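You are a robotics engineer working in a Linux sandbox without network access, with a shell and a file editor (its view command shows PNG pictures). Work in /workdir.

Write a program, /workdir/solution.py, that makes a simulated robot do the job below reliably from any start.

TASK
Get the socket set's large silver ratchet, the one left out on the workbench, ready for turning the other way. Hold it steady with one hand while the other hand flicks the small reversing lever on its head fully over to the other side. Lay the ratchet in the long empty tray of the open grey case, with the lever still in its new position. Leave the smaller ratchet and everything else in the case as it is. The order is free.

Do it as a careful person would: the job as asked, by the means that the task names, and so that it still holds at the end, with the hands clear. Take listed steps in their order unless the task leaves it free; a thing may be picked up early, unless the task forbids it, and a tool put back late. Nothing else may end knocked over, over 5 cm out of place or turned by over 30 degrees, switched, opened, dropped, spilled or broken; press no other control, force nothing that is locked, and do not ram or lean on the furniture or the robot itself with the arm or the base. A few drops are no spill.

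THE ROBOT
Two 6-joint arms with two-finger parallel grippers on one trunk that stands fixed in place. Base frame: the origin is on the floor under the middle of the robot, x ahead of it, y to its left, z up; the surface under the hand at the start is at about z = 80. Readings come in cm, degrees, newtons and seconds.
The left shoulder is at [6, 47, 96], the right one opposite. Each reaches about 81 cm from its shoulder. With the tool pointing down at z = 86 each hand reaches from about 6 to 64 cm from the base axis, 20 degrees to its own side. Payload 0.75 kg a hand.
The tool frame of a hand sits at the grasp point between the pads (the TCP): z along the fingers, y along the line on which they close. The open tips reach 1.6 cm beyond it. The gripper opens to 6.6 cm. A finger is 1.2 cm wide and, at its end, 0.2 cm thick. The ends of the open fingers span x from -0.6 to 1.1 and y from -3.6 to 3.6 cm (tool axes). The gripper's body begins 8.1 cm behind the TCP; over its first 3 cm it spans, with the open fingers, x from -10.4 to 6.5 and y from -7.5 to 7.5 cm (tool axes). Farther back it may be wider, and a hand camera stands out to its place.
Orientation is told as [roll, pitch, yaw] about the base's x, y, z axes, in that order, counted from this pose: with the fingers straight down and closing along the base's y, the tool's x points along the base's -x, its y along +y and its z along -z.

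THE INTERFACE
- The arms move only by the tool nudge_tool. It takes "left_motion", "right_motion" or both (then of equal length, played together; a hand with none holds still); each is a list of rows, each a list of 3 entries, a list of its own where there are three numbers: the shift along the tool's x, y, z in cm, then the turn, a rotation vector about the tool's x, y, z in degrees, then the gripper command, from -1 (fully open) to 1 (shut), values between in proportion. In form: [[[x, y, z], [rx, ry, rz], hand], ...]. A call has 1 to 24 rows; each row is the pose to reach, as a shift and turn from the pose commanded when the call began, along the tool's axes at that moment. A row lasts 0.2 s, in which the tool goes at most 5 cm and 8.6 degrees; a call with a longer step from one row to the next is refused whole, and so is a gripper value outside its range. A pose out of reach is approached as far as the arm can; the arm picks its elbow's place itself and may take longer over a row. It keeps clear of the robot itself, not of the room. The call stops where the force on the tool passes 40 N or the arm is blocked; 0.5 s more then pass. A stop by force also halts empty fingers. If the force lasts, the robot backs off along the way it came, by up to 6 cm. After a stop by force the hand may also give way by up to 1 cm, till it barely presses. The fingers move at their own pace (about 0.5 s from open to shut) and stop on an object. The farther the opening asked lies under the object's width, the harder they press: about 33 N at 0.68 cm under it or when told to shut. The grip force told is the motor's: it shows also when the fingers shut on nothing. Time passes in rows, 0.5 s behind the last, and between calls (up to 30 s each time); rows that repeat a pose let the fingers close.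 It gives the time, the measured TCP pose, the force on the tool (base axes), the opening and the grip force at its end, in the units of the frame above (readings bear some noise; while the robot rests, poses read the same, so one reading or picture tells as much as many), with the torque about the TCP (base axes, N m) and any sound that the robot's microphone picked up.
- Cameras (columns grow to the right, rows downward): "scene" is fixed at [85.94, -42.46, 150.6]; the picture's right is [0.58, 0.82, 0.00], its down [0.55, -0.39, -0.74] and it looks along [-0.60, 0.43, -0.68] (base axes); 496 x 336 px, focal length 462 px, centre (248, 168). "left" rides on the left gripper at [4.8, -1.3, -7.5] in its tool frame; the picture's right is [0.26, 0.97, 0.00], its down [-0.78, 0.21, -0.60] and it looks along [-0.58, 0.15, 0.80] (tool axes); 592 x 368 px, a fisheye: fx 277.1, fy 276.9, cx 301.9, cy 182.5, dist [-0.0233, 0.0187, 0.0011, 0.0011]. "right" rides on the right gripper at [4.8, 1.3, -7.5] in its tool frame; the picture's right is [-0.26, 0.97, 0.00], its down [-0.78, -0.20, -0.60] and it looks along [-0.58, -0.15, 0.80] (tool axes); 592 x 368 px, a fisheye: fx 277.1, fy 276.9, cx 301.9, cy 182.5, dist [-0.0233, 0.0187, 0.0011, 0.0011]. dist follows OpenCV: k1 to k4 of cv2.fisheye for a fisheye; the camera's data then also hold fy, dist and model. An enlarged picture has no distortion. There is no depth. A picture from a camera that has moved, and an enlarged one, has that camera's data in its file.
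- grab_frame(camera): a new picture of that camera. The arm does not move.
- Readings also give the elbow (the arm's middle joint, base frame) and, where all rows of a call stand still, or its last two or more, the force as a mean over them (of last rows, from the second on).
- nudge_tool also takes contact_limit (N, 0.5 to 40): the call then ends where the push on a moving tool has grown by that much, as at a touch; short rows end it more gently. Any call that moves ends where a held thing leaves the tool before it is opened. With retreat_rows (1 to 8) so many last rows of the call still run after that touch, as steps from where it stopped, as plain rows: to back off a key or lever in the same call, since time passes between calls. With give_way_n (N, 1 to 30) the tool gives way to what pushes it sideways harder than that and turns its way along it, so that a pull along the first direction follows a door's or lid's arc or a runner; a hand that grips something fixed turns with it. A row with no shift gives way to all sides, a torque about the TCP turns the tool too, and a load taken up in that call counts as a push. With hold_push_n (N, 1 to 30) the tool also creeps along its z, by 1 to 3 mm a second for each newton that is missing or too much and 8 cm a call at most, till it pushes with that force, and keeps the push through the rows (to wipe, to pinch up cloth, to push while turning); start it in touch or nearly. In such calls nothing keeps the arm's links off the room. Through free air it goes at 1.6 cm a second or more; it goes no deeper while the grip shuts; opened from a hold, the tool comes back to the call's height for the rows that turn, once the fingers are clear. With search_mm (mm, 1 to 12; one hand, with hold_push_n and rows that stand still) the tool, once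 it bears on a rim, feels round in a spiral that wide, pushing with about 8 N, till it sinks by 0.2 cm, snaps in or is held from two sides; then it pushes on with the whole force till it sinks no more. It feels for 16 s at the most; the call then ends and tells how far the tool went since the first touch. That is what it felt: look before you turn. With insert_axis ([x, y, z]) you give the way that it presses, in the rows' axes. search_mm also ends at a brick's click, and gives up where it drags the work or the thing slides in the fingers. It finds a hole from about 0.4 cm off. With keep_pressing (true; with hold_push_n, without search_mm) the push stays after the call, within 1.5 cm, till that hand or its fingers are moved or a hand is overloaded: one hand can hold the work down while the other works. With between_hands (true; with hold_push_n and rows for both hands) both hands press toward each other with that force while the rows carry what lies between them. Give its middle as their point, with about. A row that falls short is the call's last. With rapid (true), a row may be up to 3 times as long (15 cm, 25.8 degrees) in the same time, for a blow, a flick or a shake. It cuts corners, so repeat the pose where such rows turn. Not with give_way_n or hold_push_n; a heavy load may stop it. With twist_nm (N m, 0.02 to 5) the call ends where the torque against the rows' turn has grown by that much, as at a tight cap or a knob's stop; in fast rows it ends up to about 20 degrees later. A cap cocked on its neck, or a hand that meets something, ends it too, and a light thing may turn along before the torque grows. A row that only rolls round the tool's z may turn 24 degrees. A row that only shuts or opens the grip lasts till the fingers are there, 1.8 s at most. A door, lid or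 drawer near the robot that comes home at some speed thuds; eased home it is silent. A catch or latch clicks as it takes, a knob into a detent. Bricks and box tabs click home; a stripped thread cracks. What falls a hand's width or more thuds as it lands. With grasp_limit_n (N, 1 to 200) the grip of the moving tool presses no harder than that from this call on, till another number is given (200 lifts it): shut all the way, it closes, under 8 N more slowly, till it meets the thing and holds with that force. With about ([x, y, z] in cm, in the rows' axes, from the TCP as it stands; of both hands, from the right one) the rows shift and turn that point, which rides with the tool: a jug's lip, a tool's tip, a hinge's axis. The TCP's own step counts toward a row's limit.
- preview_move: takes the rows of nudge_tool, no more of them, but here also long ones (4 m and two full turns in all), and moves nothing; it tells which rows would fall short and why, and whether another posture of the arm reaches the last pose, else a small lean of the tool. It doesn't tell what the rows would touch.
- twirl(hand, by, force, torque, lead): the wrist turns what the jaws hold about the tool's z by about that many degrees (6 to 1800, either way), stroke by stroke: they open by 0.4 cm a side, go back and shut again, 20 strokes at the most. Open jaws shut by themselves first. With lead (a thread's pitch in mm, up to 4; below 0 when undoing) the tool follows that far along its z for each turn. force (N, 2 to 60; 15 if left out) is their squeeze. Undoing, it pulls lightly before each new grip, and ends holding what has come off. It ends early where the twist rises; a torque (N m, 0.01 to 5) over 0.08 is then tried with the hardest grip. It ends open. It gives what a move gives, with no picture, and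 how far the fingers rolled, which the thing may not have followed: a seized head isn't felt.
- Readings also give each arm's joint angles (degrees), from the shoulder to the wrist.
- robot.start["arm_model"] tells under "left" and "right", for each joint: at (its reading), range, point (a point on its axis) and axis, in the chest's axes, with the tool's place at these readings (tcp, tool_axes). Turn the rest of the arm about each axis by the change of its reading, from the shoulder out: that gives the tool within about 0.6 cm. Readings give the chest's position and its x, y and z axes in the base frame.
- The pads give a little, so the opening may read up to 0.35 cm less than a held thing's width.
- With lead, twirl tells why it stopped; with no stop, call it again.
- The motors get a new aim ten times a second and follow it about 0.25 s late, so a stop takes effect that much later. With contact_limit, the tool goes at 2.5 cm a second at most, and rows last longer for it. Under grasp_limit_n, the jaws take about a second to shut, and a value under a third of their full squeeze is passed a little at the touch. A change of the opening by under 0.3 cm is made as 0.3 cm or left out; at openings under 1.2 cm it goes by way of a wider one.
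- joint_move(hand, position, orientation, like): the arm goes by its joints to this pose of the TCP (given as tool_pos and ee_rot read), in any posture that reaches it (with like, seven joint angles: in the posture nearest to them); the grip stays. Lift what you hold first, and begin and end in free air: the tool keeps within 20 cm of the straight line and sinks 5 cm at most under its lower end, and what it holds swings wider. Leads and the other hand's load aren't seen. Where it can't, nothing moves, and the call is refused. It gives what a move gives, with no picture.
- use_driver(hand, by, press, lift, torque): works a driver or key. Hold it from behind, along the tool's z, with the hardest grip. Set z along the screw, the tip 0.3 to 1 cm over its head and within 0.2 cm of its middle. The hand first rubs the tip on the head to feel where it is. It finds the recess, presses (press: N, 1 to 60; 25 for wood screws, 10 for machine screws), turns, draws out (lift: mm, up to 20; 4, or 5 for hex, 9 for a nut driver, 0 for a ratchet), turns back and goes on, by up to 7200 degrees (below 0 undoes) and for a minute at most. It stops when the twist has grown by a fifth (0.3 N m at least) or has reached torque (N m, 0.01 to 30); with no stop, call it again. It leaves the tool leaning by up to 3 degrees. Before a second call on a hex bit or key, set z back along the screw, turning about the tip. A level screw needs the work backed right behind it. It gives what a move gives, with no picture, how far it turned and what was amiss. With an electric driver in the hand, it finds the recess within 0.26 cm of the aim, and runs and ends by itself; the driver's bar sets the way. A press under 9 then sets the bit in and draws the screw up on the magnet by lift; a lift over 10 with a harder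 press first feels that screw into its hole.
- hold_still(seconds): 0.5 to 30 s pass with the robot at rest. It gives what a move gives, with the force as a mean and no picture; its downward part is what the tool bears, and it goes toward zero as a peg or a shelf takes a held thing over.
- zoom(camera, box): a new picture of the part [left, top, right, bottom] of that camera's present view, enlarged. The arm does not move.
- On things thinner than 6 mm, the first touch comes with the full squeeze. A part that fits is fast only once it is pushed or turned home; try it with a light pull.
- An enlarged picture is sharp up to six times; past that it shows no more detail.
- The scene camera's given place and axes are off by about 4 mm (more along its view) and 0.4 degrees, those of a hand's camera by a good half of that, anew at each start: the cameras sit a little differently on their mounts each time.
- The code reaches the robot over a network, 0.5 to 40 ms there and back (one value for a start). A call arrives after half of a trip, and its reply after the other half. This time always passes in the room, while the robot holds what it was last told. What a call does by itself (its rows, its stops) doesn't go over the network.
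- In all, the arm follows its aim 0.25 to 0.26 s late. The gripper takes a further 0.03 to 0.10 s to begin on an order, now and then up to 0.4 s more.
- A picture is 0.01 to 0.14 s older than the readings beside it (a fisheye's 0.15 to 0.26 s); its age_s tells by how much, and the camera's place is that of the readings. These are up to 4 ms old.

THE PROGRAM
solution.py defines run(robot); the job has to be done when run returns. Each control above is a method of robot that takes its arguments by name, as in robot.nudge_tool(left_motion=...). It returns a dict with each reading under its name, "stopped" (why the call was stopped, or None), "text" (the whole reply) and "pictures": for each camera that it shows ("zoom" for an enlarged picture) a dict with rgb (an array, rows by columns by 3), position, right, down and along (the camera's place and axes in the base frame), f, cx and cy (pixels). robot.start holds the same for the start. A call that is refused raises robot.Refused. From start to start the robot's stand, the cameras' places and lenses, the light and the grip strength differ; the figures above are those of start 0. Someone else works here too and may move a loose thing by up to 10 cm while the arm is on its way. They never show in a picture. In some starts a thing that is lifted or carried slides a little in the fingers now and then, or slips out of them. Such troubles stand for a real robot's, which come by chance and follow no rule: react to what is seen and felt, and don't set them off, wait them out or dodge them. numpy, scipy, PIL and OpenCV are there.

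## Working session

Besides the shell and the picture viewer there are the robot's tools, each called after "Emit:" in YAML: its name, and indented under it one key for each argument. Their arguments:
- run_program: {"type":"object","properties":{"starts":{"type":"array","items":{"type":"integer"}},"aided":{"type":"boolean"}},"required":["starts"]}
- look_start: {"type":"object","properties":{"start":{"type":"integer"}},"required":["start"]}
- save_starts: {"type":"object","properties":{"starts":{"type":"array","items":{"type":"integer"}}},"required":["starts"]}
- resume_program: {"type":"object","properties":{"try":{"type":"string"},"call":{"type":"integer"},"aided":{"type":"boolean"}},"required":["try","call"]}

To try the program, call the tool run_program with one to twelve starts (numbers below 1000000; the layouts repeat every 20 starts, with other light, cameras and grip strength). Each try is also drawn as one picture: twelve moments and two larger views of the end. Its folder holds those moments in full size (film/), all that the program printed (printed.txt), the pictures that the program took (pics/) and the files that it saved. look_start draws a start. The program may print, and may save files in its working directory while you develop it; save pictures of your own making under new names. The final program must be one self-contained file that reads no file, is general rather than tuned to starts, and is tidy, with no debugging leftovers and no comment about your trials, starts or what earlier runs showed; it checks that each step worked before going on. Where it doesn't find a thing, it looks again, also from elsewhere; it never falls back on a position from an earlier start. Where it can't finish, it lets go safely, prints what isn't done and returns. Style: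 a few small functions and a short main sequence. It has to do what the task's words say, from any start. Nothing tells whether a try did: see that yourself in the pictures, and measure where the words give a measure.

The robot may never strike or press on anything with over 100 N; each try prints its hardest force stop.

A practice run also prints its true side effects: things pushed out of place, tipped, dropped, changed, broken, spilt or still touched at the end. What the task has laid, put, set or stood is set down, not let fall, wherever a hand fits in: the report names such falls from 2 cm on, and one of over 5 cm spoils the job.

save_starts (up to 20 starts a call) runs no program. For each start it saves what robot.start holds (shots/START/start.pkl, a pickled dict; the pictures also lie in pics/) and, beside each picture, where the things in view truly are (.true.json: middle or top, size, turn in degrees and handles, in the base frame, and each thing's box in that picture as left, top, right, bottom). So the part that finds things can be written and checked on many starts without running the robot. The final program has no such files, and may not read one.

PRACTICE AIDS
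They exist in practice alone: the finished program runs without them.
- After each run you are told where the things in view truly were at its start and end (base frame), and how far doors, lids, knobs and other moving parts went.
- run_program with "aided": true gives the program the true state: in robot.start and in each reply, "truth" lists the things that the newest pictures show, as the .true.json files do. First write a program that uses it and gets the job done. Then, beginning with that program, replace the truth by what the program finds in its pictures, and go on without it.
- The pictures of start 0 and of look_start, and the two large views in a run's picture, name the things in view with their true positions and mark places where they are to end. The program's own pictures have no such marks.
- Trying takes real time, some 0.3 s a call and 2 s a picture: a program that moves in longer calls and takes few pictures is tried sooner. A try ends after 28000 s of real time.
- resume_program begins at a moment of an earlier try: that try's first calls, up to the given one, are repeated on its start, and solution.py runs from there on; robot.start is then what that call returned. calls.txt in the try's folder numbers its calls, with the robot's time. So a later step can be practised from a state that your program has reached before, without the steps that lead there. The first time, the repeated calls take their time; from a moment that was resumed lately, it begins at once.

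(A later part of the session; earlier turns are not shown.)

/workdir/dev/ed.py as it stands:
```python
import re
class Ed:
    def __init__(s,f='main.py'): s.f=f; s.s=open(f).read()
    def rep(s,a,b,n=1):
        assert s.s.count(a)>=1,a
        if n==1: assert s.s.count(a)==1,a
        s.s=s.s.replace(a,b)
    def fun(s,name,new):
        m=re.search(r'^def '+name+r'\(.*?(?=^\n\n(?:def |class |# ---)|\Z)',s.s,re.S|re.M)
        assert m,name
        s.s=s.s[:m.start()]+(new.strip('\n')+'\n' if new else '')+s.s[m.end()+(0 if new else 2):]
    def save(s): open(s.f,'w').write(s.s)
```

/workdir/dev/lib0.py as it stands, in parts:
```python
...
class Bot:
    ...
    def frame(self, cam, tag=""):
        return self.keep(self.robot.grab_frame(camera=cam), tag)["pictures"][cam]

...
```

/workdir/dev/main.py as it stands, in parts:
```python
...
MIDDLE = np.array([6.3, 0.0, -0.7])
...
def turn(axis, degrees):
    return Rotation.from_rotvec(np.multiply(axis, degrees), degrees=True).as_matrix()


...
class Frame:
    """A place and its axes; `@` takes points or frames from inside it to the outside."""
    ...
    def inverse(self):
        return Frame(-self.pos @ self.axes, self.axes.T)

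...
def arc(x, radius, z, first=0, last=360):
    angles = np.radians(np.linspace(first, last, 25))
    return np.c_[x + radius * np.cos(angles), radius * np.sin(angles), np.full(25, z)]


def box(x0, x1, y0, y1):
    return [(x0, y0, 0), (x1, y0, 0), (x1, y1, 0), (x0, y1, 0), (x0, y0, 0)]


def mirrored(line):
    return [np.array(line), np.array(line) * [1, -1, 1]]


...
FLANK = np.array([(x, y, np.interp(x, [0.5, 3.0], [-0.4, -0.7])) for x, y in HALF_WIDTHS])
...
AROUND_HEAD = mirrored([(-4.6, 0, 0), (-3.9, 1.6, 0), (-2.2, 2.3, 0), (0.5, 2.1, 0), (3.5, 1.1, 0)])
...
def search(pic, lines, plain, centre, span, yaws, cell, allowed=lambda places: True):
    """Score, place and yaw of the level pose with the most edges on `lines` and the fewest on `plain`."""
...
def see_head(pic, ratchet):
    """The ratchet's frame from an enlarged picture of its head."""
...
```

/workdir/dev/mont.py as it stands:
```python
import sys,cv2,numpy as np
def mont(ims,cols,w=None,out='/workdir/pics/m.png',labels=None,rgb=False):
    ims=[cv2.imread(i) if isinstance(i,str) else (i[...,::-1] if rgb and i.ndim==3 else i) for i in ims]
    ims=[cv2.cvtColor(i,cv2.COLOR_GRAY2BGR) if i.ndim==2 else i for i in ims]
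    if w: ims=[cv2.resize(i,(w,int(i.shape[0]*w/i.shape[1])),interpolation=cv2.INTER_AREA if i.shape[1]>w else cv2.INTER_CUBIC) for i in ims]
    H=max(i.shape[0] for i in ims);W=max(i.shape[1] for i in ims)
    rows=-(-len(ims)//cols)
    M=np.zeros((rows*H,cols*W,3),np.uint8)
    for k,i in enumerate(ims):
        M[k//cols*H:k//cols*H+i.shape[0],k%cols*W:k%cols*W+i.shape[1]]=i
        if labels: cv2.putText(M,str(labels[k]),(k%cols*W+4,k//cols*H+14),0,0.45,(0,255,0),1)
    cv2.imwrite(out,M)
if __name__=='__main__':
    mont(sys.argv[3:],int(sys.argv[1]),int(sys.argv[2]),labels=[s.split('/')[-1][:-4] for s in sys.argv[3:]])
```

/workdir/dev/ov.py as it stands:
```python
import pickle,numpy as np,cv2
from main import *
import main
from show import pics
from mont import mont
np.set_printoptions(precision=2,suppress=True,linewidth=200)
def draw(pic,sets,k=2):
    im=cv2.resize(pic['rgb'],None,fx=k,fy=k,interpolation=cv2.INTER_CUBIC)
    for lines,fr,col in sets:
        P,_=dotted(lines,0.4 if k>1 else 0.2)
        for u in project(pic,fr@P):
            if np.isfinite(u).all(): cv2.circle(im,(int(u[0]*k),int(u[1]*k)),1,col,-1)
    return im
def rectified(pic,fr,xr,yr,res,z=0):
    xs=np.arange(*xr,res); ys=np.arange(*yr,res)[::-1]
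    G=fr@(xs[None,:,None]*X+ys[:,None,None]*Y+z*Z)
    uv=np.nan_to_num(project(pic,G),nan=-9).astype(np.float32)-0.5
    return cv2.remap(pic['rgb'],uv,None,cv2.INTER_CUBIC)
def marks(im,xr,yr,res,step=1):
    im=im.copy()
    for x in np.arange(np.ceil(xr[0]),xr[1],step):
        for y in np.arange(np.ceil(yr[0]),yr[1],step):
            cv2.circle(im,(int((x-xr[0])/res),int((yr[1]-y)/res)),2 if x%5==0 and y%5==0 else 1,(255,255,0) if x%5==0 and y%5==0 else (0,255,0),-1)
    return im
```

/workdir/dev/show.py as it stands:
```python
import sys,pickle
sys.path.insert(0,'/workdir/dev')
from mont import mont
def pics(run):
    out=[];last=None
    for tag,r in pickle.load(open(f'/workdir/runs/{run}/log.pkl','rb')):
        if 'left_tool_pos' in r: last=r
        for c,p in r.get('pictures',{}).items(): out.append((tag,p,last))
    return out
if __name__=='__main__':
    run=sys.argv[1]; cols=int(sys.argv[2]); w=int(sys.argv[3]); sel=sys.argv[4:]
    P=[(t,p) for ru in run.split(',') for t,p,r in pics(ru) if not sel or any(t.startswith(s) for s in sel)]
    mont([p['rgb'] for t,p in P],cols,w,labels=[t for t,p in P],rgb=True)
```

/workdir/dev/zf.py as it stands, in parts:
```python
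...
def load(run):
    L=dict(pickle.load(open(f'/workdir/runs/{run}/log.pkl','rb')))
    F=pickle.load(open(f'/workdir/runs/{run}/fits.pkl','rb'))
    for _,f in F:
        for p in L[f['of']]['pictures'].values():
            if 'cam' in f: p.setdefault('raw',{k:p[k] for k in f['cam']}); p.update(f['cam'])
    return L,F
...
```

```bash
cd /workdir/runs; for r in 014_start3 014_start7 014_start11 018_start7 018_start27 018_start41; do echo == $r; cat $r/printed.txt | head -4; grep -n "TRUE ratchet\|TROUBLE\|!!" $r/notes.txt | cut -c1-150 | head -24; done; ls 018_start7
```

```text
== 014_start3
Done: the lever is reversed and the ratchet lies in the tray.
7:  6 TRUE ratchet [34.5, -9.4, 81.3] -80.0 3 [80.0, 82.7]
42: 29 TRUE ratchet [34.7, -9.4, 81.3] -81.0 4 [79.9, 82.8]
49: 32 TRUE ratchet [34.8, -9.5, 81.4] -80.0 4 [80.0, 82.8]
94: 55 !! None [('heard', 'click')]
100: 61 TRUE ratchet [35.0, -9.6, 81.4] -81.0 5 [79.9, 82.8]
118: 70 TRUE ratchet [34.8, -9.6, 81.3] -80.0 3 [80.0, 82.7]
145: 89 TRUE ratchet [34.7, -9.6, 81.3] -80.0 3 [80.0, 82.7]
152: 92 TRUE ratchet [34.5, -9.5, 87.0] -77.0 4 [85.6, 88.5]
160: 97 TRUE ratchet [56.6, -10.8, 87.2] -89.0 4 [85.7, 88.8]
183:116 TRUE ratchet [56.9, -10.6, 82.1] -89.0 3 [80.7, 83.5]
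== 014_start7
A step failed: the ratchet has slipped out of the hand
A step failed: the ratchet has slipped out of the hand
The lever was seen to be over before the carry, but is out of sight as the ratchet lies now.
Done: the lever is reversed and the ratchet lies in the tray.
7:  6 TRUE ratchet [39.5, -4.4, 81.3] -80.0 3 [80.0, 82.7]
43: 30 TRUE ratchet [39.3, -4.5, 81.4] -80.0 4 [79.9, 82.8]
50: 33 TRUE ratchet [39.4, -4.5, 81.4] -80.0 4 [79.9, 82.8]
74: 39 TRUE ratchet [39.4, -4.5, 81.4] -80.0 4 [80.0, 82.8]
98: 54 !! None [('heard', 'click')]
104: 60 TRUE ratchet [39.6, -4.7, 81.4] -81.0 4 [79.9, 82.8]
122: 69 TRUE ratchet [39.5, -4.7, 81.3] -81.0 3 [80.0, 82.7]
151: 90 TRUE ratchet [39.2, -4.7, 81.3] -80.0 3 [80.0, 82.7]
156: 91 !! stopped in row 7 (right hand): the held thing left the tool; the commanded pose is now the measured one []
158: 91 transfer TROUBLE the ratchet has slipped out of the hand
171:101 TRUE ratchet [44.4, -4.3, 81.2] -91.0 46 [79.0, 83.4]
219:134 TRUE ratchet [44.1, -4.3, 81.2] -91.0 45 [79.0, 83.4]
224:135 !! stopped in row 6 (right hand): the held thing left the tool; the commanded pose is now the measured one []
226:135 transfer TROUBLE the ratchet has slipped out of the hand
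239:145 TRUE ratchet [47.5, -4.9, 80.9] -102.0 178 [79.9, 81.9]
286:177 TRUE ratchet [47.3, -4.8, 80.9] -101.0 179 [80.0, 81.9]
294:181 TRUE ratchet [44.6, -4.6, 87.4] -101.0 177 [86.5, 88.3]
300:184 TRUE ratchet [59.6, -5.5, 87.1] -90.0 177 [85.9, 88.2]
324:204 TRUE ratchet [62.0, -5.2, 81.7] -91.0 160 [80.2, 83.2]
333:205 lever_angle TROUBLE the lever cannot be made out
== 014_start11
A step failed: the ratchet has slipped out of the hand
The lever was seen to be over before the carry, but is out of sight as the ratchet lies now.
Done: the lever is reversed and the ratchet lies in the tray.
7:  6 TRUE ratchet [34.5, -9.4, 81.3] -80.0 3 [80.0, 82.7]
40: 27 TRUE ratchet [34.4, -9.4, 81.3] -81.0 3 [80.0, 82.7]
47: 30 TRUE ratchet [34.5, -9.4, 81.3] -81.0 3 [80.0, 82.7]
89: 50 !! None [('heard', 'click')]
95: 56 TRUE ratchet [34.6, -9.5, 81.3] -81.0 3 [80.0, 82.7]
137: 83 TRUE ratchet [34.4, -9.5, 81.3] -81.0 3 [80.0, 82.7]
142: 84 !! stopped in row 6 (right hand): the held thing left the tool; the commanded pose is now the measured one []
144: 84 transfer TROUBLE the ratchet has slipped out of the hand
157: 94 TRUE ratchet [40.5, -9.7, 81.2] -93.0 46 [79.0, 83.4]
196:118 TRUE ratchet [40.3, -9.7, 81.2] -93.0 48 [79.0, 83.5]
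203:121 TRUE ratchet [39.2, -9.4, 86.9] -92.0 52 [84.6, 89.2]
209:124 TRUE ratchet [56.6, -10.6, 86.8] -89.0 53 [84.3, 89.2]
230:141 TRUE ratchet [57.2, -10.6, 82.0] -89.0 46 [79.8, 84.2]
241:142 lever_angle TROUBLE the lever cannot be made out
== 018_start7
A step failed: the ratchet has slipped out of the hand
The lever was seen to be over before the carry, but is out of sight as the ratchet lies now.
Done: the lever is reversed and the ratchet lies in the tray.
7:  6 TRUE ratchet [39.5, -4.4, 81.3] -80.0 3 [80.0, 82.7]
42: 29 TRUE ratchet [39.2, -4.5, 81.3] -80.0 4 [79.9, 82.8]
65: 36 TRUE ratchet [39.2, -4.5, 81.4] -80.0 4 [79.9, 82.8]
85: 46 TRUE ratchet [39.2, -4.5, 81.3] -80.0 4 [79.9, 82.8]
95: 51 !! None [('heard', 'click')]
102: 58 TRUE ratchet [39.3, -4.6, 81.4] -82.0 4 [80.0, 82.8]
120: 67 TRUE ratchet [39.2, -4.6, 81.3] -81.0 3 [80.0, 82.7]
157: 93 TRUE ratchet [36.7, -4.8, 87.3] -81.0 3 [86.0, 88.7]
161: 94 !! stopped in row 13 (right hand): the held thing left the tool; the commanded pose is now the measured one []
163: 94 transfer TROUBLE the ratchet has slipped out of the hand
176:104 TRUE ratchet [47.8, -5.5, 81.2] -86.0 46 [79.0, 83.4]
223:135 TRUE ratchet [47.8, -5.5, 81.2] -84.0 50 [79.0, 83.5]
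230:138 TRUE ratchet [44.9, -4.9, 87.4] -82.0 51 [85.2, 89.7]
237:142 TRUE ratchet [59.4, -5.2, 86.8] -88.0 51 [84.7, 88.9]
264:165 TRUE ratchet [61.5, -4.9, 82.0] -87.0 46 [79.8, 84.2]
271:166 see_head TROUBLE the ratchet's head cannot be made out
== 018_start27
A step failed: the ratchet has slipped out of the hand
The lever was seen to be over before the carry, but is out of sight as the ratchet lies now.
Done: the lever is reversed and the ratchet lies in the tray.
7:  6 TRUE ratchet [39.5, -4.4, 81.3] -80.0 3 [80.0, 82.7]
41: 28 TRUE ratchet [39.3, -4.4, 81.3] -80.0 3 [80.0, 82.7]
81: 45 TRUE ratchet [39.3, -4.5, 81.3] -80.0 3 [80.0, 82.7]
90: 50 !! None [('heard', 'click')]
97: 57 TRUE ratchet [39.3, -4.5, 81.3] -82.0 3 [80.0, 82.7]
147: 91 TRUE ratchet [39.2, -4.5, 81.3] -82.0 3 [80.0, 82.7]
152: 92 !! stopped in row 7 (right hand): the held thing left the tool; the commanded pose is now the measured one []
154: 92 transfer TROUBLE the ratchet has slipped out of the hand
167:102 TRUE ratchet [40.8, -4.6, 80.9] -86.0 178 [79.9, 81.9]
212:132 TRUE ratchet [40.8, -4.5, 81.0] -85.0 176 [79.9, 82.0]
219:135 TRUE ratchet [38.3, -4.8, 87.0] -86.0 176 [86.0, 88.0]
225:138 TRUE ratchet [59.5, -5.6, 86.5] -90.0 176 [85.3, 87.7]
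247:156 TRUE ratchet [61.5, -5.2, 81.7] -90.0 178 [80.7, 82.7]
258:157 lever_angle TROUBLE the lever cannot be made out
== 018_start41
A step failed: the ratchet has slipped out of the hand
A step failed: the ratchet's head cannot be made out
A step failed: the ratchet's head cannot be made out
A step failed: the ratchet's head cannot be made out
7:  6 TRUE ratchet [44.5, -19.4, 81.3] -80.0 3 [80.0, 82.7]
43: 29 TRUE ratchet [44.6, -19.5, 81.3] -80.0 3 [80.0, 82.7]
48: 30 !! stopped in row 3 (right hand): the held thing left the tool; the commanded pose is now the measured one []
50: 30 transfer TROUBLE the ratchet has slipped out of the hand
64: 41 TRUE ratchet [43.4, -19.9, 81.2] -79.0 46 [79.0, 83.4]
103: 68 TRUE ratchet [43.6, -19.9, 81.2] -79.0 46 [79.0, 83.4]
110: 71 TRUE ratchet [43.7, -19.5, 83.3] -80.0 46 [81.1, 85.4]
115: 73 TRUE ratchet [43.7, -10.2, 83.1] -80.0 46 [81.1, 85.1]
143: 97 TRUE ratchet [43.4, -9.9, 81.2] -80.0 46 [79.0, 83.4]
171:120 TRUE ratchet [43.6, -9.9, 81.2] -79.0 46 [79.0, 83.4]
179:124 TRUE ratchet [43.7, -9.9, 81.2] -79.0 46 [79.0, 83.4]
181:124 see_head TROUBLE the ratchet's head cannot be made out
182:124 reverse_lever TROUBLE the ratchet's head cannot be made out
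202:141 TRUE ratchet [43.9, -9.7, 81.2] -80.0 46 [79.0, 83.4]
238:166 TRUE ratchet [43.7, -9.8, 81.2] -80.0 47 [79.0, 83.4]
245:169 TRUE ratchet [43.8, -9.8, 81.2] -79.0 47 [79.0, 83.4]
247:169 see_head TROUBLE the ratchet's head cannot be made out
248:169 reverse_lever TROUBLE the ratchet's head cannot be made out
268:186 TRUE ratchet [44.1, -9.4, 81.2] -79.0 46 [79.0, 83.4]
305:212 TRUE ratchet [44.2, -9.4, 81.2] -78.0 46 [79.0, 83.4]
312:215 TRUE ratchet [44.2, -9.5, 81.2] -78.0 46 [79.0, 83.4]
315:215 see_head TROUBLE the ratchet's head cannot be made out
316:215 reverse_lever TROUBLE the ratchet's head cannot be made out
336:232 TRUE ratchet [44.6, -9.2, 81.2] -78.0 46 [79.0, 83.4]
calls.txt
film
film.png
fits.pkl
log.pkl
notes.txt
pics
printed.txt
solution.py
```

```bash
cd /workdir/dev; cat > r4.py <<'E'
from ov import *
import time,sys,itertools
from multiprocessing import Pool
S=pickle.load(open('rollset.pkl','rb'))
def moved(pic, frame):
    return {**pic, **{n: frame.axes @ pic[n] for n in ("right","down","along")}, "position": frame @ pic["position"]}
def rolled_head(roll,V):
    cos, sin = np.cos(np.radians(roll)), np.sin(np.radians(roll))
    x, y, _ = FLANK[:8].T
    flank = np.c_[x, 0.25 + (y - 0.25) * abs(cos) + np.interp(x, [0.5, 3.2], [0.37, 0.12]) * abs(sin), 0 * x]
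    top = [arc(-2.15, 0.57, V['bz']), arc(0, 0.5, 0.68, 70, 290)]
    if V['ring']: top.append(arc(-2.15,0.87,0.63))
    drive = [[(-2.62, 0, -0.85), (-2.62, 0, -1.85), (-1.68, 0, -1.85), (-1.68, 0, -0.85)]]
    under = [arc(-2.15, 1.4, -0.62)]
    if V['sq']: under.append(np.array(box(-2.6,-1.7,-0.45,0.45))-1.85*Z)
    nose = [arc(-2.15, 1.73, 0, 90, 270)*[1,flank[0,1]/1.73,1]] if V['nose'] else []
    marks = top if cos > V['c'] else under if cos < -0.5 else drive
    return mirrored(flank) + nose + V['w']*[np.array(l) @ turn(X, roll).T for l in marks]
def see_roll(pic, ratchet, rolls,V):
    centre = ratchet @ [0, 0, MIDDLE[2]]
    eye = (pic["position"] - centre) @ ratchet.axes
    aside = np.degrees(np.arctan2(-eye[1], eye[2]))
    view = Frame(centre, ratchet.axes @ turn(X, aside))
    p = moved(pic, view.inverse())
    return aside, {roll: search(p, rolled_head(roll - aside,V), AROUND_HEAD, np.zeros(3), V['span'], [-3, 0, 3], V['cell']) for roll in rolls}
rolls=[0,46,90,-46,-90,180]; cls=np.array([0,1,1,-1,-1,2])
def ev(V):
    m={0:[],1:[],-1:[],2:[]}
    for s in S:
        a,r=see_roll(s['pic'],s['est'],rolls,V); sc=np.array([r[k][0] for k in rolls])
        c=0 if abs(s['roll'])<10 else 2 if abs(s['roll'])>150 else np.sign(s['roll'])
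        m[c].append(sc[cls==c].max()-sc[cls!=c].max())
    return V,{k:round(float(min(v)),3) for k,v in m.items()}
if __name__=='__main__':
    Vs=[dict(bz=bz,ring=ring,sq=1,nose=nose,c=0.3,w=w,span=0.8,cell=cell) for bz in(0.65,0.8) for ring in(0,1) for nose in(0,1) for w in(1,3) for cell in (0.04,0.06)]
    with Pool(4) as p:
        for V,m in p.imap(ev,Vs): print(V,m)
E
nproc; time python r4.py
```

```text
2
{'bz': 0.65, 'ring': 0, 'sq': 1, 'nose': 0, 'c': 0.3, 'w': 1, 'span': 0.8, 'cell': 0.04} {0: 0.053, 1: 0.037, -1: 0.076, 2: -0.079}
{'bz': 0.65, 'ring': 0, 'sq': 1, 'nose': 0, 'c': 0.3, 'w': 1, 'span': 0.8, 'cell': 0.06} {0: 0.044, 1: 0.052, -1: 0.066, 2: -0.059}
{'bz': 0.65, 'ring': 0, 'sq': 1, 'nose': 0, 'c': 0.3, 'w': 3, 'span': 0.8, 'cell': 0.04} {0: 0.139, 1: 0.111, -1: 0.103, 2: 0.011}
{'bz': 0.65, 'ring': 0, 'sq': 1, 'nose': 0, 'c': 0.3, 'w': 3, 'span': 0.8, 'cell': 0.06} {0: 0.126, 1: 0.085, -1: 0.083, 2: 0.026}
{'bz': 0.65, 'ring': 0, 'sq': 1, 'nose': 1, 'c': 0.3, 'w': 1, 'span': 0.8, 'cell': 0.04} {0: 0.084, 1: 0.025, -1: 0.057, 2: -0.103}
{'bz': 0.65, 'ring': 0, 'sq': 1, 'nose': 1, 'c': 0.3, 'w': 1, 'span': 0.8, 'cell': 0.06} {0: 0.094, 1: 0.04, -1: 0.044, 2: -0.109}
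{'bz': 0.65, 'ring': 0, 'sq': 1, 'nose': 1, 'c': 0.3, 'w': 3, 'span': 0.8, 'cell': 0.04} {0: 0.177, 1: 0.121, -1: 0.107, 2: -0.042}
{'bz': 0.65, 'ring': 0, 'sq': 1, 'nose': 1, 'c': 0.3, 'w': 3, 'span': 0.8, 'cell': 0.06} {0: 0.15, 1: 0.097, -1: 0.091, 2: -0.018}
{'bz': 0.65, 'ring': 1, 'sq': 1, 'nose': 0, 'c': 0.3, 'w': 1, 'span': 0.8, 'cell': 0.04} {0: 0.038, 1: -0.019, -1: 0.056, 2: 0.045}
{'bz': 0.65, 'ring': 1, 'sq': 1, 'nose': 0, 'c': 0.3, 'w': 1, 'span': 0.8, 'cell': 0.06} {0: 0.014, 1: -0.012, -1: 0.065, 2: 0.056}
{'bz': 0.65, 'ring': 1, 'sq': 1, 'nose': 0, 'c': 0.3, 'w': 3, 'span': 0.8, 'cell': 0.04} {0: 0.03, 1: 0.006, -1: 0.14, 2: 0.082}
{'bz': 0.65, 'ring': 1, 'sq': 1, 'nose': 0, 'c': 0.3, 'w': 3, 'span': 0.8, 'cell': 0.06} {0: -0.019, 1: -0.021, -1: 0.13, 2: 0.117}
{'bz': 0.65, 'ring': 1, 'sq': 1, 'nose': 1, 'c': 0.3, 'w': 1, 'span': 0.8, 'cell': 0.04} {0: 0.019, 1: 0.01, -1: 0.055, 2: -0.002}
{'bz': 0.65, 'ring': 1, 'sq': 1, 'nose': 1, 'c': 0.3, 'w': 1, 'span': 0.8, 'cell': 0.06} {0: 0.044, 1: 0.012, -1: 0.055, 2: -0.008}
{'bz': 0.65, 'ring': 1, 'sq': 1, 'nose': 1, 'c': 0.3, 'w': 3, 'span': 0.8, 'cell': 0.04} {0: 0.057, 1: 0.04, -1: 0.132, 2: 0.074}
{'bz': 0.65, 'ring': 1, 'sq': 1, 'nose': 1, 'c': 0.3, 'w': 3, 'span': 0.8, 'cell': 0.06} {0: 0.029, 1: 0.028, -1: 0.112, 2: 0.093}
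{'bz': 0.8, 'ring': 0, 'sq': 1, 'nose': 0, 'c': 0.3, 'w': 1, 'span': 0.8, 'cell': 0.04} {0: 0.083, 1: 0.031, -1: 0.077, 2: -0.069}
{'bz': 0.8, 'ring': 0, 'sq': 1, 'nose': 0, 'c': 0.3, 'w': 1, 'span': 0.8, 'cell': 0.06} {0: 0.069, 1: 0.033, -1: 0.041, 2: -0.052}
{'bz': 0.8, 'ring': 0, 'sq': 1, 'nose': 0, 'c': 0.3, 'w': 3, 'span': 0.8, 'cell': 0.04} {0: 0.131, 1: 0.097, -1: 0.157, 2: 0.021}
{'bz': 0.8, 'ring': 0, 'sq': 1, 'nose': 0, 'c': 0.3, 'w': 3, 'span': 0.8, 'cell': 0.06} {0: 0.126, 1: 0.041, -1: 0.084, 2: 0.037}
{'bz': 0.8, 'ring': 0, 'sq': 1, 'nose': 1, 'c': 0.3, 'w': 1, 'span': 0.8, 'cell': 0.04} {0: 0.087, 1: -0.0, -1: 0.063, 2: -0.095}
{'bz': 0.8, 'ring': 0, 'sq': 1, 'nose': 1, 'c': 0.3, 'w': 1, 'span': 0.8, 'cell': 0.06} {0: 0.104, 1: 0.016, -1: 0.033, 2: -0.104}
{'bz': 0.8, 'ring': 0, 'sq': 1, 'nose': 1, 'c': 0.3, 'w': 3, 'span': 0.8, 'cell': 0.04} {0: 0.163, 1: 0.093, -1: 0.138, 2: -0.033}
{'bz': 0.8, 'ring': 0, 'sq': 1, 'nose': 1, 'c': 0.3, 'w': 3, 'span': 0.8, 'cell': 0.06} {0: 0.166, 1: 0.056, -1: 0.073, 2: -0.008}
{'bz': 0.8, 'ring': 1, 'sq': 1, 'nose': 0, 'c': 0.3, 'w': 1, 'span': 0.8, 'cell': 0.04} {0: 0.032, 1: -0.02, -1: 0.041, 2: 0.044}
{'bz': 0.8, 'ring': 1, 'sq': 1, 'nose': 0, 'c': 0.3, 'w': 1, 'span': 0.8, 'cell': 0.06} {0: 0.014, 1: -0.02, -1: 0.047, 2: 0.061}
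{'bz': 0.8, 'ring': 1, 'sq': 1, 'nose': 0, 'c': 0.3, 'w': 3, 'span': 0.8, 'cell': 0.04} {0: 0.009, 1: 0.006, -1: 0.131, 2: 0.078}
{'bz': 0.8, 'ring': 1, 'sq': 1, 'nose': 0, 'c': 0.3, 'w': 3, 'span': 0.8, 'cell': 0.06} {0: -0.021, 1: -0.015, -1: 0.108, 2: 0.113}
{'bz': 0.8, 'ring': 1, 'sq': 1, 'nose': 1, 'c': 0.3, 'w': 1, 'span': 0.8, 'cell': 0.04} {0: 0.026, 1: -0.009, -1: 0.04, 2: -0.0}
{'bz': 0.8, 'ring': 1, 'sq': 1, 'nose': 1, 'c': 0.3, 'w': 1, 'span': 0.8, 'cell': 0.06} {0: 0.051, 1: 0.01, -1: 0.051, 2: -0.006}
{'bz': 0.8, 'ring': 1, 'sq': 1, 'nose': 1, 'c': 0.3, 'w': 3, 'span': 0.8, 'cell': 0.04} {0: 0.044, 1: 0.038, -1: 0.118, 2: 0.064}
{'bz': 0.8, 'ring': 1, 'sq': 1, 'nose': 1, 'c': 0.3, 'w': 3, 'span': 0.8, 'cell': 0.06} {0: 0.028, 1: 0.042, -1: 0.099, 2: 0.077}
real	2m29.782s
user	4m5.793s
sys	0m43.970s
```

```bash
cd /workdir/dev; cp main.py main_v7.py; cat > e7.py <<'E'
from ed import Ed
e=Ed()
e.rep('''def finger_lines(width):''','''def rolled_head(roll):
    """The head's outline about the handle's axis as it shows from above when rolled; its marks count threefold."""
    cos, sin = np.cos(np.radians(roll)), np.sin(np.radians(roll))
    x, y, _ = FLANK[:8].T
    flank = np.c_[x, 0.25 + (y - 0.25) * abs(cos) + np.interp(x, [0.5, 3.2], [0.37, 0.12]) * abs(sin), 0 * x]
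    if cos > 0.3:
        marks = [arc(-2.15, 0.57, 0.65), arc(0, 0.5, 0.68, 70, 290)]  # the button and the lever's foot
    elif cos > -0.5:
        marks = [[(-2.62, 0, -0.85), (-2.62, 0, -1.85), (-1.68, 0, -1.85), (-1.68, 0, -0.85)]]  # the square drive
    else:
        marks = [arc(-2.15, 1.4, -0.62), box(-2.6, -1.7, -0.45, 0.45) - 1.85 * Z]  # its plate and its end
    return mirrored(flank) + 3 * [line @ turn(X, roll).T for line in marks]


def finger_lines(width):''')
e.rep('''def colours(pic, grid):''','''def carried(pic, frame):
    """The picture with its camera's place and axes taken from inside `frame` to the outside."""
    axes = {name: frame.axes @ pic[name] for name in ("right", "down", "along")}
    return {**pic, **axes, "position": frame @ pic["position"]}


def colours(pic, grid):''')
e.rep('''        truly = self.tool @ self.reading.inverse()
        axes = {name: truly.axes @ pic[name] for name in ("right", "down", "along")}
        return {**pic, **axes, "position": truly @ pic["position"]}
''','''        return carried(pic, self.tool @ self.reading.inverse())
''')
e.rep('''def lever_angle(pic, ratchet):''','''def match_roll(pic, ratchet):
    """Which of its resting rolls the ratchet has, and its frame so rolled, from an enlarged picture of its head."""
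    axis = ratchet @ Frame(MIDDLE * Z)
    _, y, z = axis.inverse() @ pic["position"]
    aside = np.degrees(np.arctan2(-y, z))
    view = axis @ Frame([0, 0, 0], turn(X, aside))
    pic = carried(pic, view.inverse())
    matches = {roll: search(pic, rolled_head(roll - aside), AROUND_HEAD, 0 * Z, 0.8, (-3, 0, 3), 0.04)
               for roll in RESTING_ROLLS}
    roll = max(matches, key=lambda roll: matches[roll][0])
    _, place, yaw = matches[roll]
    return roll, view @ Frame(place, turn(Z, yaw) @ turn(X, roll - aside)) @ Frame(-MIDDLE * Z)


def lever_angle(pic, ratchet):''')
e.rep('''LEVER_THROW = 24
''','''RESTING_ROLLS = (0, 46, -46, 90, -90, 180)  # about its handle, from lever up
LEVER_THROW = 24
''')
e.save()
E
python e7.py; cat > r5.py <<'E'
from ov import *
import time
S=pickle.load(open('rollset.pkl','rb'))
for i,s in enumerate(S):
    t=time.time(); r,f=match_roll(s['pic'],s['est']); t=time.time()-t
    try: a=lever_angle(s['pic'],f)
    except Trouble: a=None
    try: b=lever_angle(s['pic'],see_head(s['pic'],s['est']))
    except Trouble: b=None
    print(i,round(s['roll']),r,'lever',s['lever'],a,b,f'{t:.2f}')
E
python r5.py
```

```text
0 0 0 lever 24.0 24 26 0.23
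1 45 46 lever 23.9 24 None 0.22
2 0 0 lever 24.0 24 24 0.23
3 1 0 lever 24.0 24 24 0.22
4 0 0 lever 24.0 24 26 0.23
5 0 0 lever 24.0 24 24 0.23
6 0 0 lever 24.0 24 24 0.22
7 -46 -46 lever 24.0 26 None 0.22
8 0 0 lever 24.0 24 24 0.24
9 161 180 lever 23.4 None None 0.22
10 0 0 lever 24.0 24 26 0.23
11 0 0 lever 24.0 24 24 0.22
12 0 0 lever 24.0 24 24 0.20
13 0 0 lever 24.0 24 26 0.22
14 0 0 lever 24.0 24 24 0.23
15 0 0 lever 24.0 24 24 0.21
16 0 0 lever 24.0 24 24 0.22
17 0 0 lever 24.0 24 24 0.22
18 -46 -46 lever 24.0 26 None 0.23
19 0 0 lever 24.0 24 24 0.23
20 0 0 lever 24.0 24 24 0.22
21 0 0 lever 24.0 24 24 0.23
22 -46 -46 lever 24.0 None None 0.23
23 0 0 lever 24.0 24 24 0.23
24 178 180 lever 23.8 22 None 0.25
25 0 0 lever 24.0 24 24 0.25
26 -46 -46 lever 24.0 26 None 0.24
27 0 0 lever -24.0 -24 -24 0.24
28 0 0 lever -24.0 -24 -24 0.22
29 0 0 lever -24.0 -24 -24 0.23
30 46 46 lever -24.0 -22 None 0.23
31 46 46 lever -24.0 -24 None 0.21
32 0 0 lever -24.0 -24 -24 0.21
33 46 46 lever -24.0 -24 None 0.22
34 46 46 lever -24.0 -22 None 0.22
35 46 46 lever -24.0 -22 None 0.22
36 46 46 lever -24.0 -22 None 0.23
37 46 46 lever -24.0 -22 None 0.23
38 46 46 lever -24.0 -24 None 0.23
39 46 46 lever -24.0 -22 None 0.23
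40 0 0 lever -24.0 -24 -24 0.23
41 90 90 lever -24.0 None None 0.21
42 46 46 lever -24.0 -22 None 0.23
43 0 0 lever -24.0 -24 -24 0.23
44 46 46 lever -24.0 -24 None 0.22
45 46 46 lever -24.0 -22 None 0.23
46 46 46 lever -24.0 -24 None 0.21
47 46 46 lever -24.0 -24 None 0.22
48 46 46 lever -24.0 -24 None 0.22
49 46 46 lever -24.0 -24 None 0.22
50 46 46 lever -24.0 -24 None 0.25
```

```bash
cd /workdir/runs; for r in 014_start10 014_start13 014_start14 014_start26; do echo == $r; cat $r/printed.txt | head -4; grep -n "TRUE ratchet\|TROUBLE\|!!\|TRUE case" $r/notes.txt | cut -c1-190 | tail -14; done; grep -l "stopped in row" */notes.txt
```

```text
== 014_start10
Done: the lever is reversed and the ratchet lies in the tray.
120: 66 TRUE ratchet [39.5, -4.4, 81.3] -81.0 3 [80.0, 82.7]
149: 88 TRUE ratchet [39.5, -4.5, 81.3] -81.0 3 [80.0, 82.7]
157: 90 TRUE ratchet [39.5, -4.5, 81.4] -81.0 3 [80.0, 82.7]
198:117 TRUE ratchet [39.6, -4.5, 81.4] -81.0 4 [79.9, 82.8]
213:121 TRUE ratchet [39.5, -4.5, 81.4] -81.0 4 [79.9, 82.8]
230:131 TRUE ratchet [39.5, -4.5, 81.3] -81.0 4 [79.9, 82.8]
246:142 !! None [('heard', 'click')]
248:143 !! stopped in row 2 (left hand): the held thing left the tool; the commanded pose is now the measured one []
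252:147 TRUE ratchet [40.0, -4.7, 81.4] -83.0 6 [79.8, 82.9]
270:156 TRUE ratchet [39.9, -4.7, 81.3] -82.0 3 [80.0, 82.7]
294:172 TRUE ratchet [40.3, -4.8, 81.4] -82.0 5 [79.9, 82.8]
301:175 TRUE ratchet [37.4, -4.9, 86.8] -81.0 5 [85.3, 88.3]
307:178 TRUE ratchet [60.0, -5.8, 86.6] -89.0 5 [85.1, 88.0]
326:193 TRUE ratchet [61.8, -5.8, 82.1] -89.0 3 [80.7, 83.5]
== 014_start13
Done: the lever is reversed and the ratchet lies in the tray.
81: 46 TRUE ratchet [34.3, -9.5, 81.3] -80.0 4 [79.9, 82.8]
101: 63 TRUE ratchet [34.5, -9.6, 81.4] -81.0 3 [80.0, 82.7]
123: 69 TRUE ratchet [34.4, -9.6, 81.4] -81.0 3 [80.0, 82.7]
156: 93 TRUE ratchet [34.5, -9.6, 81.4] -81.0 3 [80.0, 82.7]
165: 95 TRUE ratchet [34.5, -9.6, 81.3] -81.0 3 [80.0, 82.7]
173: 97 TRUE ratchet [34.5, -9.6, 81.3] -80.0 3 [80.0, 82.7]
180: 99 TRUE ratchet [34.4, -9.6, 81.3] -80.0 3 [80.0, 82.7]
208:117 !! None [('heard', 'click')]
213:122 TRUE ratchet [34.5, -9.6, 81.3] -81.0 3 [80.0, 82.7]
230:131 TRUE ratchet [34.4, -9.6, 81.3] -80.0 3 [80.0, 82.7]
261:154 TRUE ratchet [34.3, -9.7, 81.4] -80.0 4 [79.9, 82.8]
268:157 TRUE ratchet [34.1, -9.6, 87.5] -77.0 4 [86.1, 89.0]
276:162 TRUE ratchet [56.6, -10.7, 87.1] -90.0 4 [85.7, 88.5]
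299:181 TRUE ratchet [56.7, -10.4, 82.1] -89.0 3 [80.7, 83.5]
== 014_start14
Done: the lever is reversed and the ratchet lies in the tray.
87: 48 TRUE ratchet [39.6, -9.5, 81.5] -81.0 3 [80.2, 82.7]
108: 65 TRUE ratchet [39.8, -9.5, 81.5] -81.0 3 [80.2, 82.7]
140: 76 TRUE ratchet [39.7, -9.5, 81.5] -81.0 3 [80.2, 82.7]
160: 92 TRUE ratchet [39.8, -9.5, 81.4] -81.0 4 [80.0, 82.9]
169: 94 TRUE ratchet [39.8, -9.5, 81.5] -81.0 4 [80.0, 82.9]
176: 96 TRUE ratchet [39.7, -9.5, 81.5] -81.0 4 [80.0, 82.9]
195:107 TRUE ratchet [39.7, -9.5, 81.5] -81.0 4 [80.1, 82.8]
210:117 !! None [('heard', 'click')]
215:122 TRUE ratchet [39.8, -9.5, 81.4] -81.0 10 [79.9, 83.0]
232:131 TRUE ratchet [39.5, -9.5, 81.3] -81.0 3 [80.0, 82.7]
260:151 TRUE ratchet [39.8, -9.5, 81.3] -81.0 4 [79.9, 82.8]
267:154 TRUE ratchet [37.5, -9.9, 87.3] -80.0 3 [85.9, 88.7]
273:157 TRUE ratchet [60.3, -11.0, 87.3] -89.0 4 [85.7, 88.8]
301:181 TRUE ratchet [62.2, -10.7, 82.1] -90.0 3 [80.7, 83.5]
== 014_start26
The lever was seen to be over before the carry, but is out of sight as the ratchet lies now.
Done: the lever is reversed and the ratchet lies in the tray.
116: 87 TRUE ratchet [45.6, -7.1, 81.3] -80.0 3 [80.0, 82.7]
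143: 97 TRUE ratchet [45.6, -7.1, 81.3] -79.0 3 [80.0, 82.7]
172:120 TRUE ratchet [45.9, -7.3, 81.4] -81.0 7 [79.8, 82.9]
181:122 TRUE ratchet [45.9, -7.3, 81.4] -80.0 7 [79.8, 82.9]
222:147 TRUE ratchet [45.8, -7.3, 81.4] -80.0 8 [79.8, 83.0]
266:172 TRUE ratchet [45.9, -7.3, 81.4] -81.0 13 [79.6, 83.1]
275:174 TRUE ratchet [45.9, -7.3, 81.4] -80.0 13 [79.6, 83.1]
298:185 TRUE ratchet [45.8, -7.3, 81.4] -80.0 13 [79.6, 83.1]
311:192 !! None [('heard', 'click')]
355:222 TRUE ratchet [46.0, -7.3, 81.4] -80.0 18 [79.5, 83.2]
362:225 TRUE ratchet [44.1, -7.7, 87.1] -80.0 19 [85.2, 89.0]
370:230 TRUE ratchet [65.5, -21.0, 87.3] -89.0 19 [85.3, 89.4]
396:252 TRUE ratchet [67.6, -20.8, 82.0] -90.0 46 [79.8, 84.2]
403:253 lever_angle TROUBLE the lever cannot be made out
008_start2/notes.txt
009_start0/notes.txt
009_start3/notes.txt
009_start9/notes.txt
010_start0/notes.txt
010_start5/notes.txt
010_start7/notes.txt
014_start10/notes.txt
014_start11/notes.txt
014_start7/notes.txt
018_start27/notes.txt
018_start41/notes.txt
018_start7/notes.txt
020_start4/notes.txt
020_start6/notes.txt
```

```bash
cd /workdir/runs; for r in 009_start0 009_start3 009_start9 010_start0 010_start5 010_start7; do echo == $r; cat $r/printed.txt | head -6; grep -n -B3 "stopped in row" $r/notes.txt | cut -c1-210 | tail -9; done
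```

```text
== 009_start0
Starting over: the ratchet's head cannot be made out
Starting over: the ratchet's head cannot be made out
Starting over: the ratchet's head cannot be made out
94- 66     right at [ 33.92 -14.47  81.09] miss [0.04 0.06 0.17] lag [ 0.03  0.88  0.12  0.11 -0.32  0.15] F [-1.1, -2.9, 9.4] w 1.99
95- 67     right at [ 33.94 -14.46  81.08] miss [0.02 0.01 0.14] lag [ 0.05  1.04  0.23  0.41 -0.55 -0.13] F [-3.7, -5.4, 12.7] w 1.99
96- 67 touch right True [ 33.94 -14.46  81.08] lowest 80.37
97: 68 !! stopped in row 1 (right hand): the force on the tool passed its limit at 40 N (the readings are from after the stop); the commanded pose is now the measured one []
== 009_start3
Starting over: the lever cannot be made out
Starting over: the ratchet's head cannot be made out
Starting over: the ratchet is not in the hand
242-165 search_ratchet <[33.8  -2.79 81.71] yaw -78.6 n [ 0.01 -0.06]> 0.36 
243-165 fit <[33.77 -2.74 81.69] yaw -78.5 n [ 0.01 -0.06]> 0.98 
244-165 grasp <[33.77 -2.74 81.69] yaw -78.5 n [ 0.01 -0.06]> 
245:166 !! stopped in row 6 (right hand): the held thing left the tool; the commanded pose is now the measured one []
== 009_start9
Starting over: the lever cannot be made out
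Starting over: the lever did not go over
Starting over: the ratchet's head cannot be made out
138- 90     left fingers 1.41 2.72 30.1 [39.74 -3.12 84.8 ] [-18.0, 6.3, -6.5]
139- 91     left fingers 1.01 2.72 29.0 [39.9  -3.23 84.8 ] [4.5, -24.0, -3.3]
140- 92     left fingers 0.61 2.69 28.7 [39.87 -3.14 84.83] [-7.4, -10.3, -6.6]
141: 93 !! stopped in row 2 (left hand): the held thing left the tool; the commanded pose is now the measured one []
--
251-166     left fingers 1.41 2.24 32.4 [40.48 -3.67 84.26] [-3.3, -17.2, -2.4]
252-167     left fingers 1.01 2.24 32.2 [40.5  -3.65 84.28] [-4.6, -19.2, -2.7]
253-168     left fingers 0.61 2.24 32.0 [40.42 -3.54 84.34] [2.0, -24.4, -0.7]
254:169 !! stopped in row 2 (left hand): the held thing left the tool; the commanded pose is now the measured one []
== 010_start0
Done: the lever is reversed and the ratchet lies in the tray.
88- 47     left fingers 2.22 2.34 3.5 [34.23 -9.21 83.11] [-14.4, 10.9, 8.4]
89- 48     left fingers 1.82 1.95 4.8 [34.21 -9.22 83.12] [-5.1, -4.1, 11.0]
90- 49     left fingers 1.42 1.6 8.2 [34.28 -9.26 83.16] [-16.7, 10.5, 10.4]
91: 50 !! stopped in row 2 (left hand): the held thing left the tool; the commanded pose is now the measured one [('heard', 'click')]
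== 010_start5
Done: the lever is reversed and the ratchet lies in the tray.
39- 26     right at [ 35.3  -15.07  82.02] miss [0.02 0.   0.15] lag [-0.12  0.98  0.4   0.3  -0.67 -0.52] F [-1.8, -2.7, 9.3] w 2.03
40- 27     right at [ 35.32 -15.07  82.02] miss [0.02 0.   0.15] lag [-0.05  1.19  0.33  0.09 -0.75 -0.19] F [0.9, -3.0, 12.1] w 2.05
41- 27 touch right True [ 35.32 -15.07  82.02] lowest 81.14
42: 28 !! stopped in row 1 (right hand): the force on the tool passed its limit at 40 N (the readings are from after the stop); the commanded pose is now the measured one []
== 010_start7
A step failed: the ratchet is not in the hand
A step failed: the lever cannot be made out
A step failed: the ratchet is not in the hand
A step failed: the ratchet is not where it was seen
A step failed: the ratchet is not where it was seen
A step failed: the ratchet is not in the hand
--
576-339 search_ratchet <[63.25  1.1  82.94] yaw -87.4 n [ 0.   -0.06]> 0.31 
577-339 fit <[63.35  1.51 82.88] yaw -86.9 n [ 0.   -0.07]> 0.97 
578-339 grasp <[63.35  1.51 82.88] yaw -86.9 n [ 0.   -0.07]> 
579:340 !! stopped in row 5 (right hand): the force on the tool passed its limit at 40 N (the readings are from after the stop); the commanded pose is now the measured one []
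580-340     right at [60.85 -4.63 83.59] miss [ 0.13 -0.45 -4.8 ] lag [0. 0. 0. 0. 0. 0.] F [-24.4, -15.2, 1.0] w 1.1
581:341 !! stopped in row 5 (right hand): the force on the tool passed its limit at 40 N (the readings are from after the stop); the commanded pose is now the measured one []
582-341     right at [60.59 -4.84 83.42] miss [-0.13 -0.66 -4.97] lag [0. 0. 0. 0. 0. 0.] F [6.9, 5.0, 0.9] w 1.1
583:342 !! stopped in row 5 (right hand): the force on the tool passed its limit at 40 N (the readings are from after the stop); the commanded pose is now the measured one []
```

```bash
cd /workdir/runs; cat 010_start7/printed.txt; grep -n "TRUE ratchet\|TROUBLE\|!!\|TRUE case\|grasp <\|least_roll" 010_start7/notes.txt | cut -c1-170 | tail -52
```

```text
A step failed: the ratchet is not in the hand
A step failed: the lever cannot be made out
A step failed: the ratchet is not in the hand
A step failed: the ratchet is not where it was seen
A step failed: the ratchet is not where it was seen
A step failed: the ratchet is not in the hand
A step failed: the right hand does not get to its place
A step failed: the right hand does not get to its place
Not done: laying the ratchet in the tray.
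162: 93 transfer TROUBLE the ratchet is not in the hand
175:103 TRUE ratchet [40.4, -4.5, 80.9] -92.0 178 [79.9, 81.9]
185:105 least_roll 0 
193:109 least_roll 24 
197:111 least_roll 24 
220:132 TRUE ratchet [40.3, -4.5, 80.9] -91.0 178 [79.9, 82.0]
224:132 grasp <[41.23  0.94 82.77] yaw -93.4 n [-0.   -0.05]> 
227:135 TRUE ratchet [37.6, -3.8, 87.4] -91.0 178 [86.6, 88.3]
232:137 TRUE ratchet [59.4, -5.0, 86.6] -91.0 177 [85.4, 87.7]
257:158 TRUE ratchet [61.8, -4.5, 81.7] -90.0 160 [80.2, 83.2]
267:159 lever_angle TROUBLE the lever cannot be made out
283:166 least_roll 24 
292:171 least_roll 24 
296:173 least_roll 24 
314:188 grasp TROUBLE the ratchet is not in the hand
315:188 transfer TROUBLE the ratchet is not in the hand
330:200 TRUE ratchet [64.6, -4.6, 81.7] -83.0 160 [80.2, 83.2]
341:202 least_roll 24 
350:207 least_roll 24 
354:209 least_roll 24 
361:213 grasp TROUBLE the ratchet is not where it was seen
362:213 transfer TROUBLE the ratchet is not where it was seen
379:221 least_roll 24 
388:226 least_roll 24 
392:228 least_roll 24 
399:232 grasp TROUBLE the ratchet is not where it was seen
400:232 transfer TROUBLE the ratchet is not where it was seen
417:240 least_roll 24 
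426:245 least_roll 24 
430:247 least_roll 24 
447:261 grasp TROUBLE the ratchet is not in the hand
448:261 transfer TROUBLE the ratchet is not in the hand
463:273 TRUE ratchet [65.3, -4.5, 81.7] -88.0 178 [80.7, 82.7]
474:275 least_roll 24 
483:280 least_roll 24 
487:282 least_roll 24 
503:296 TRUE ratchet [65.3, -4.3, 81.7] -87.0 176 [80.6, 82.8]
507:296 grasp <[65.56  1.55 83.1 ] yaw -88.5 n [-0.   -0.06]> 
508:297 !! stopped in row 5 (right hand): the force on the tool passed its limit at 40 N (the readings are from after the stop); the commanded pose is now the measured on
510:298 !! stopped in row 5 (right hand): the force on the tool passed its limit at 40 N (the readings are from after the stop); the commanded pose is now the measured on
513:300 !! stopped in row 2 (right hand): the force on the tool passed its limit at 40 N (the readings are from after the stop); the commanded pose is now the measured on
515:300 transfer TROUBLE the right hand does not get to its place
537:319 TRUE ratchet [63.1, -4.1, 81.7] -88.0 178 [80.7, 82.7]
548:321 least_roll 24 
556:325 least_roll 24 
560:327 least_roll 24 
574:339 TRUE ratchet [63.2, -4.1, 81.7] -88.0 178 [80.7, 82.7]
578:339 grasp <[63.35  1.51 82.88] yaw -86.9 n [ 0.   -0.07]> 
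579:340 !! stopped in row 5 (right hand): the force on the tool passed its limit at 40 N (the readings are from after the stop); the commanded pose is now the measured on
581:341 !! stopped in row 5 (right hand): the force on the tool passed its limit at 40 N (the readings are from after the stop); the commanded pose is now the measured on
583:342 !! stopped in row 5 (right hand): the force on the tool passed its limit at 40 N (the readings are from after the stop); the commanded pose is now the measured on
586:343 transfer TROUBLE the right hand does not get to its place
```

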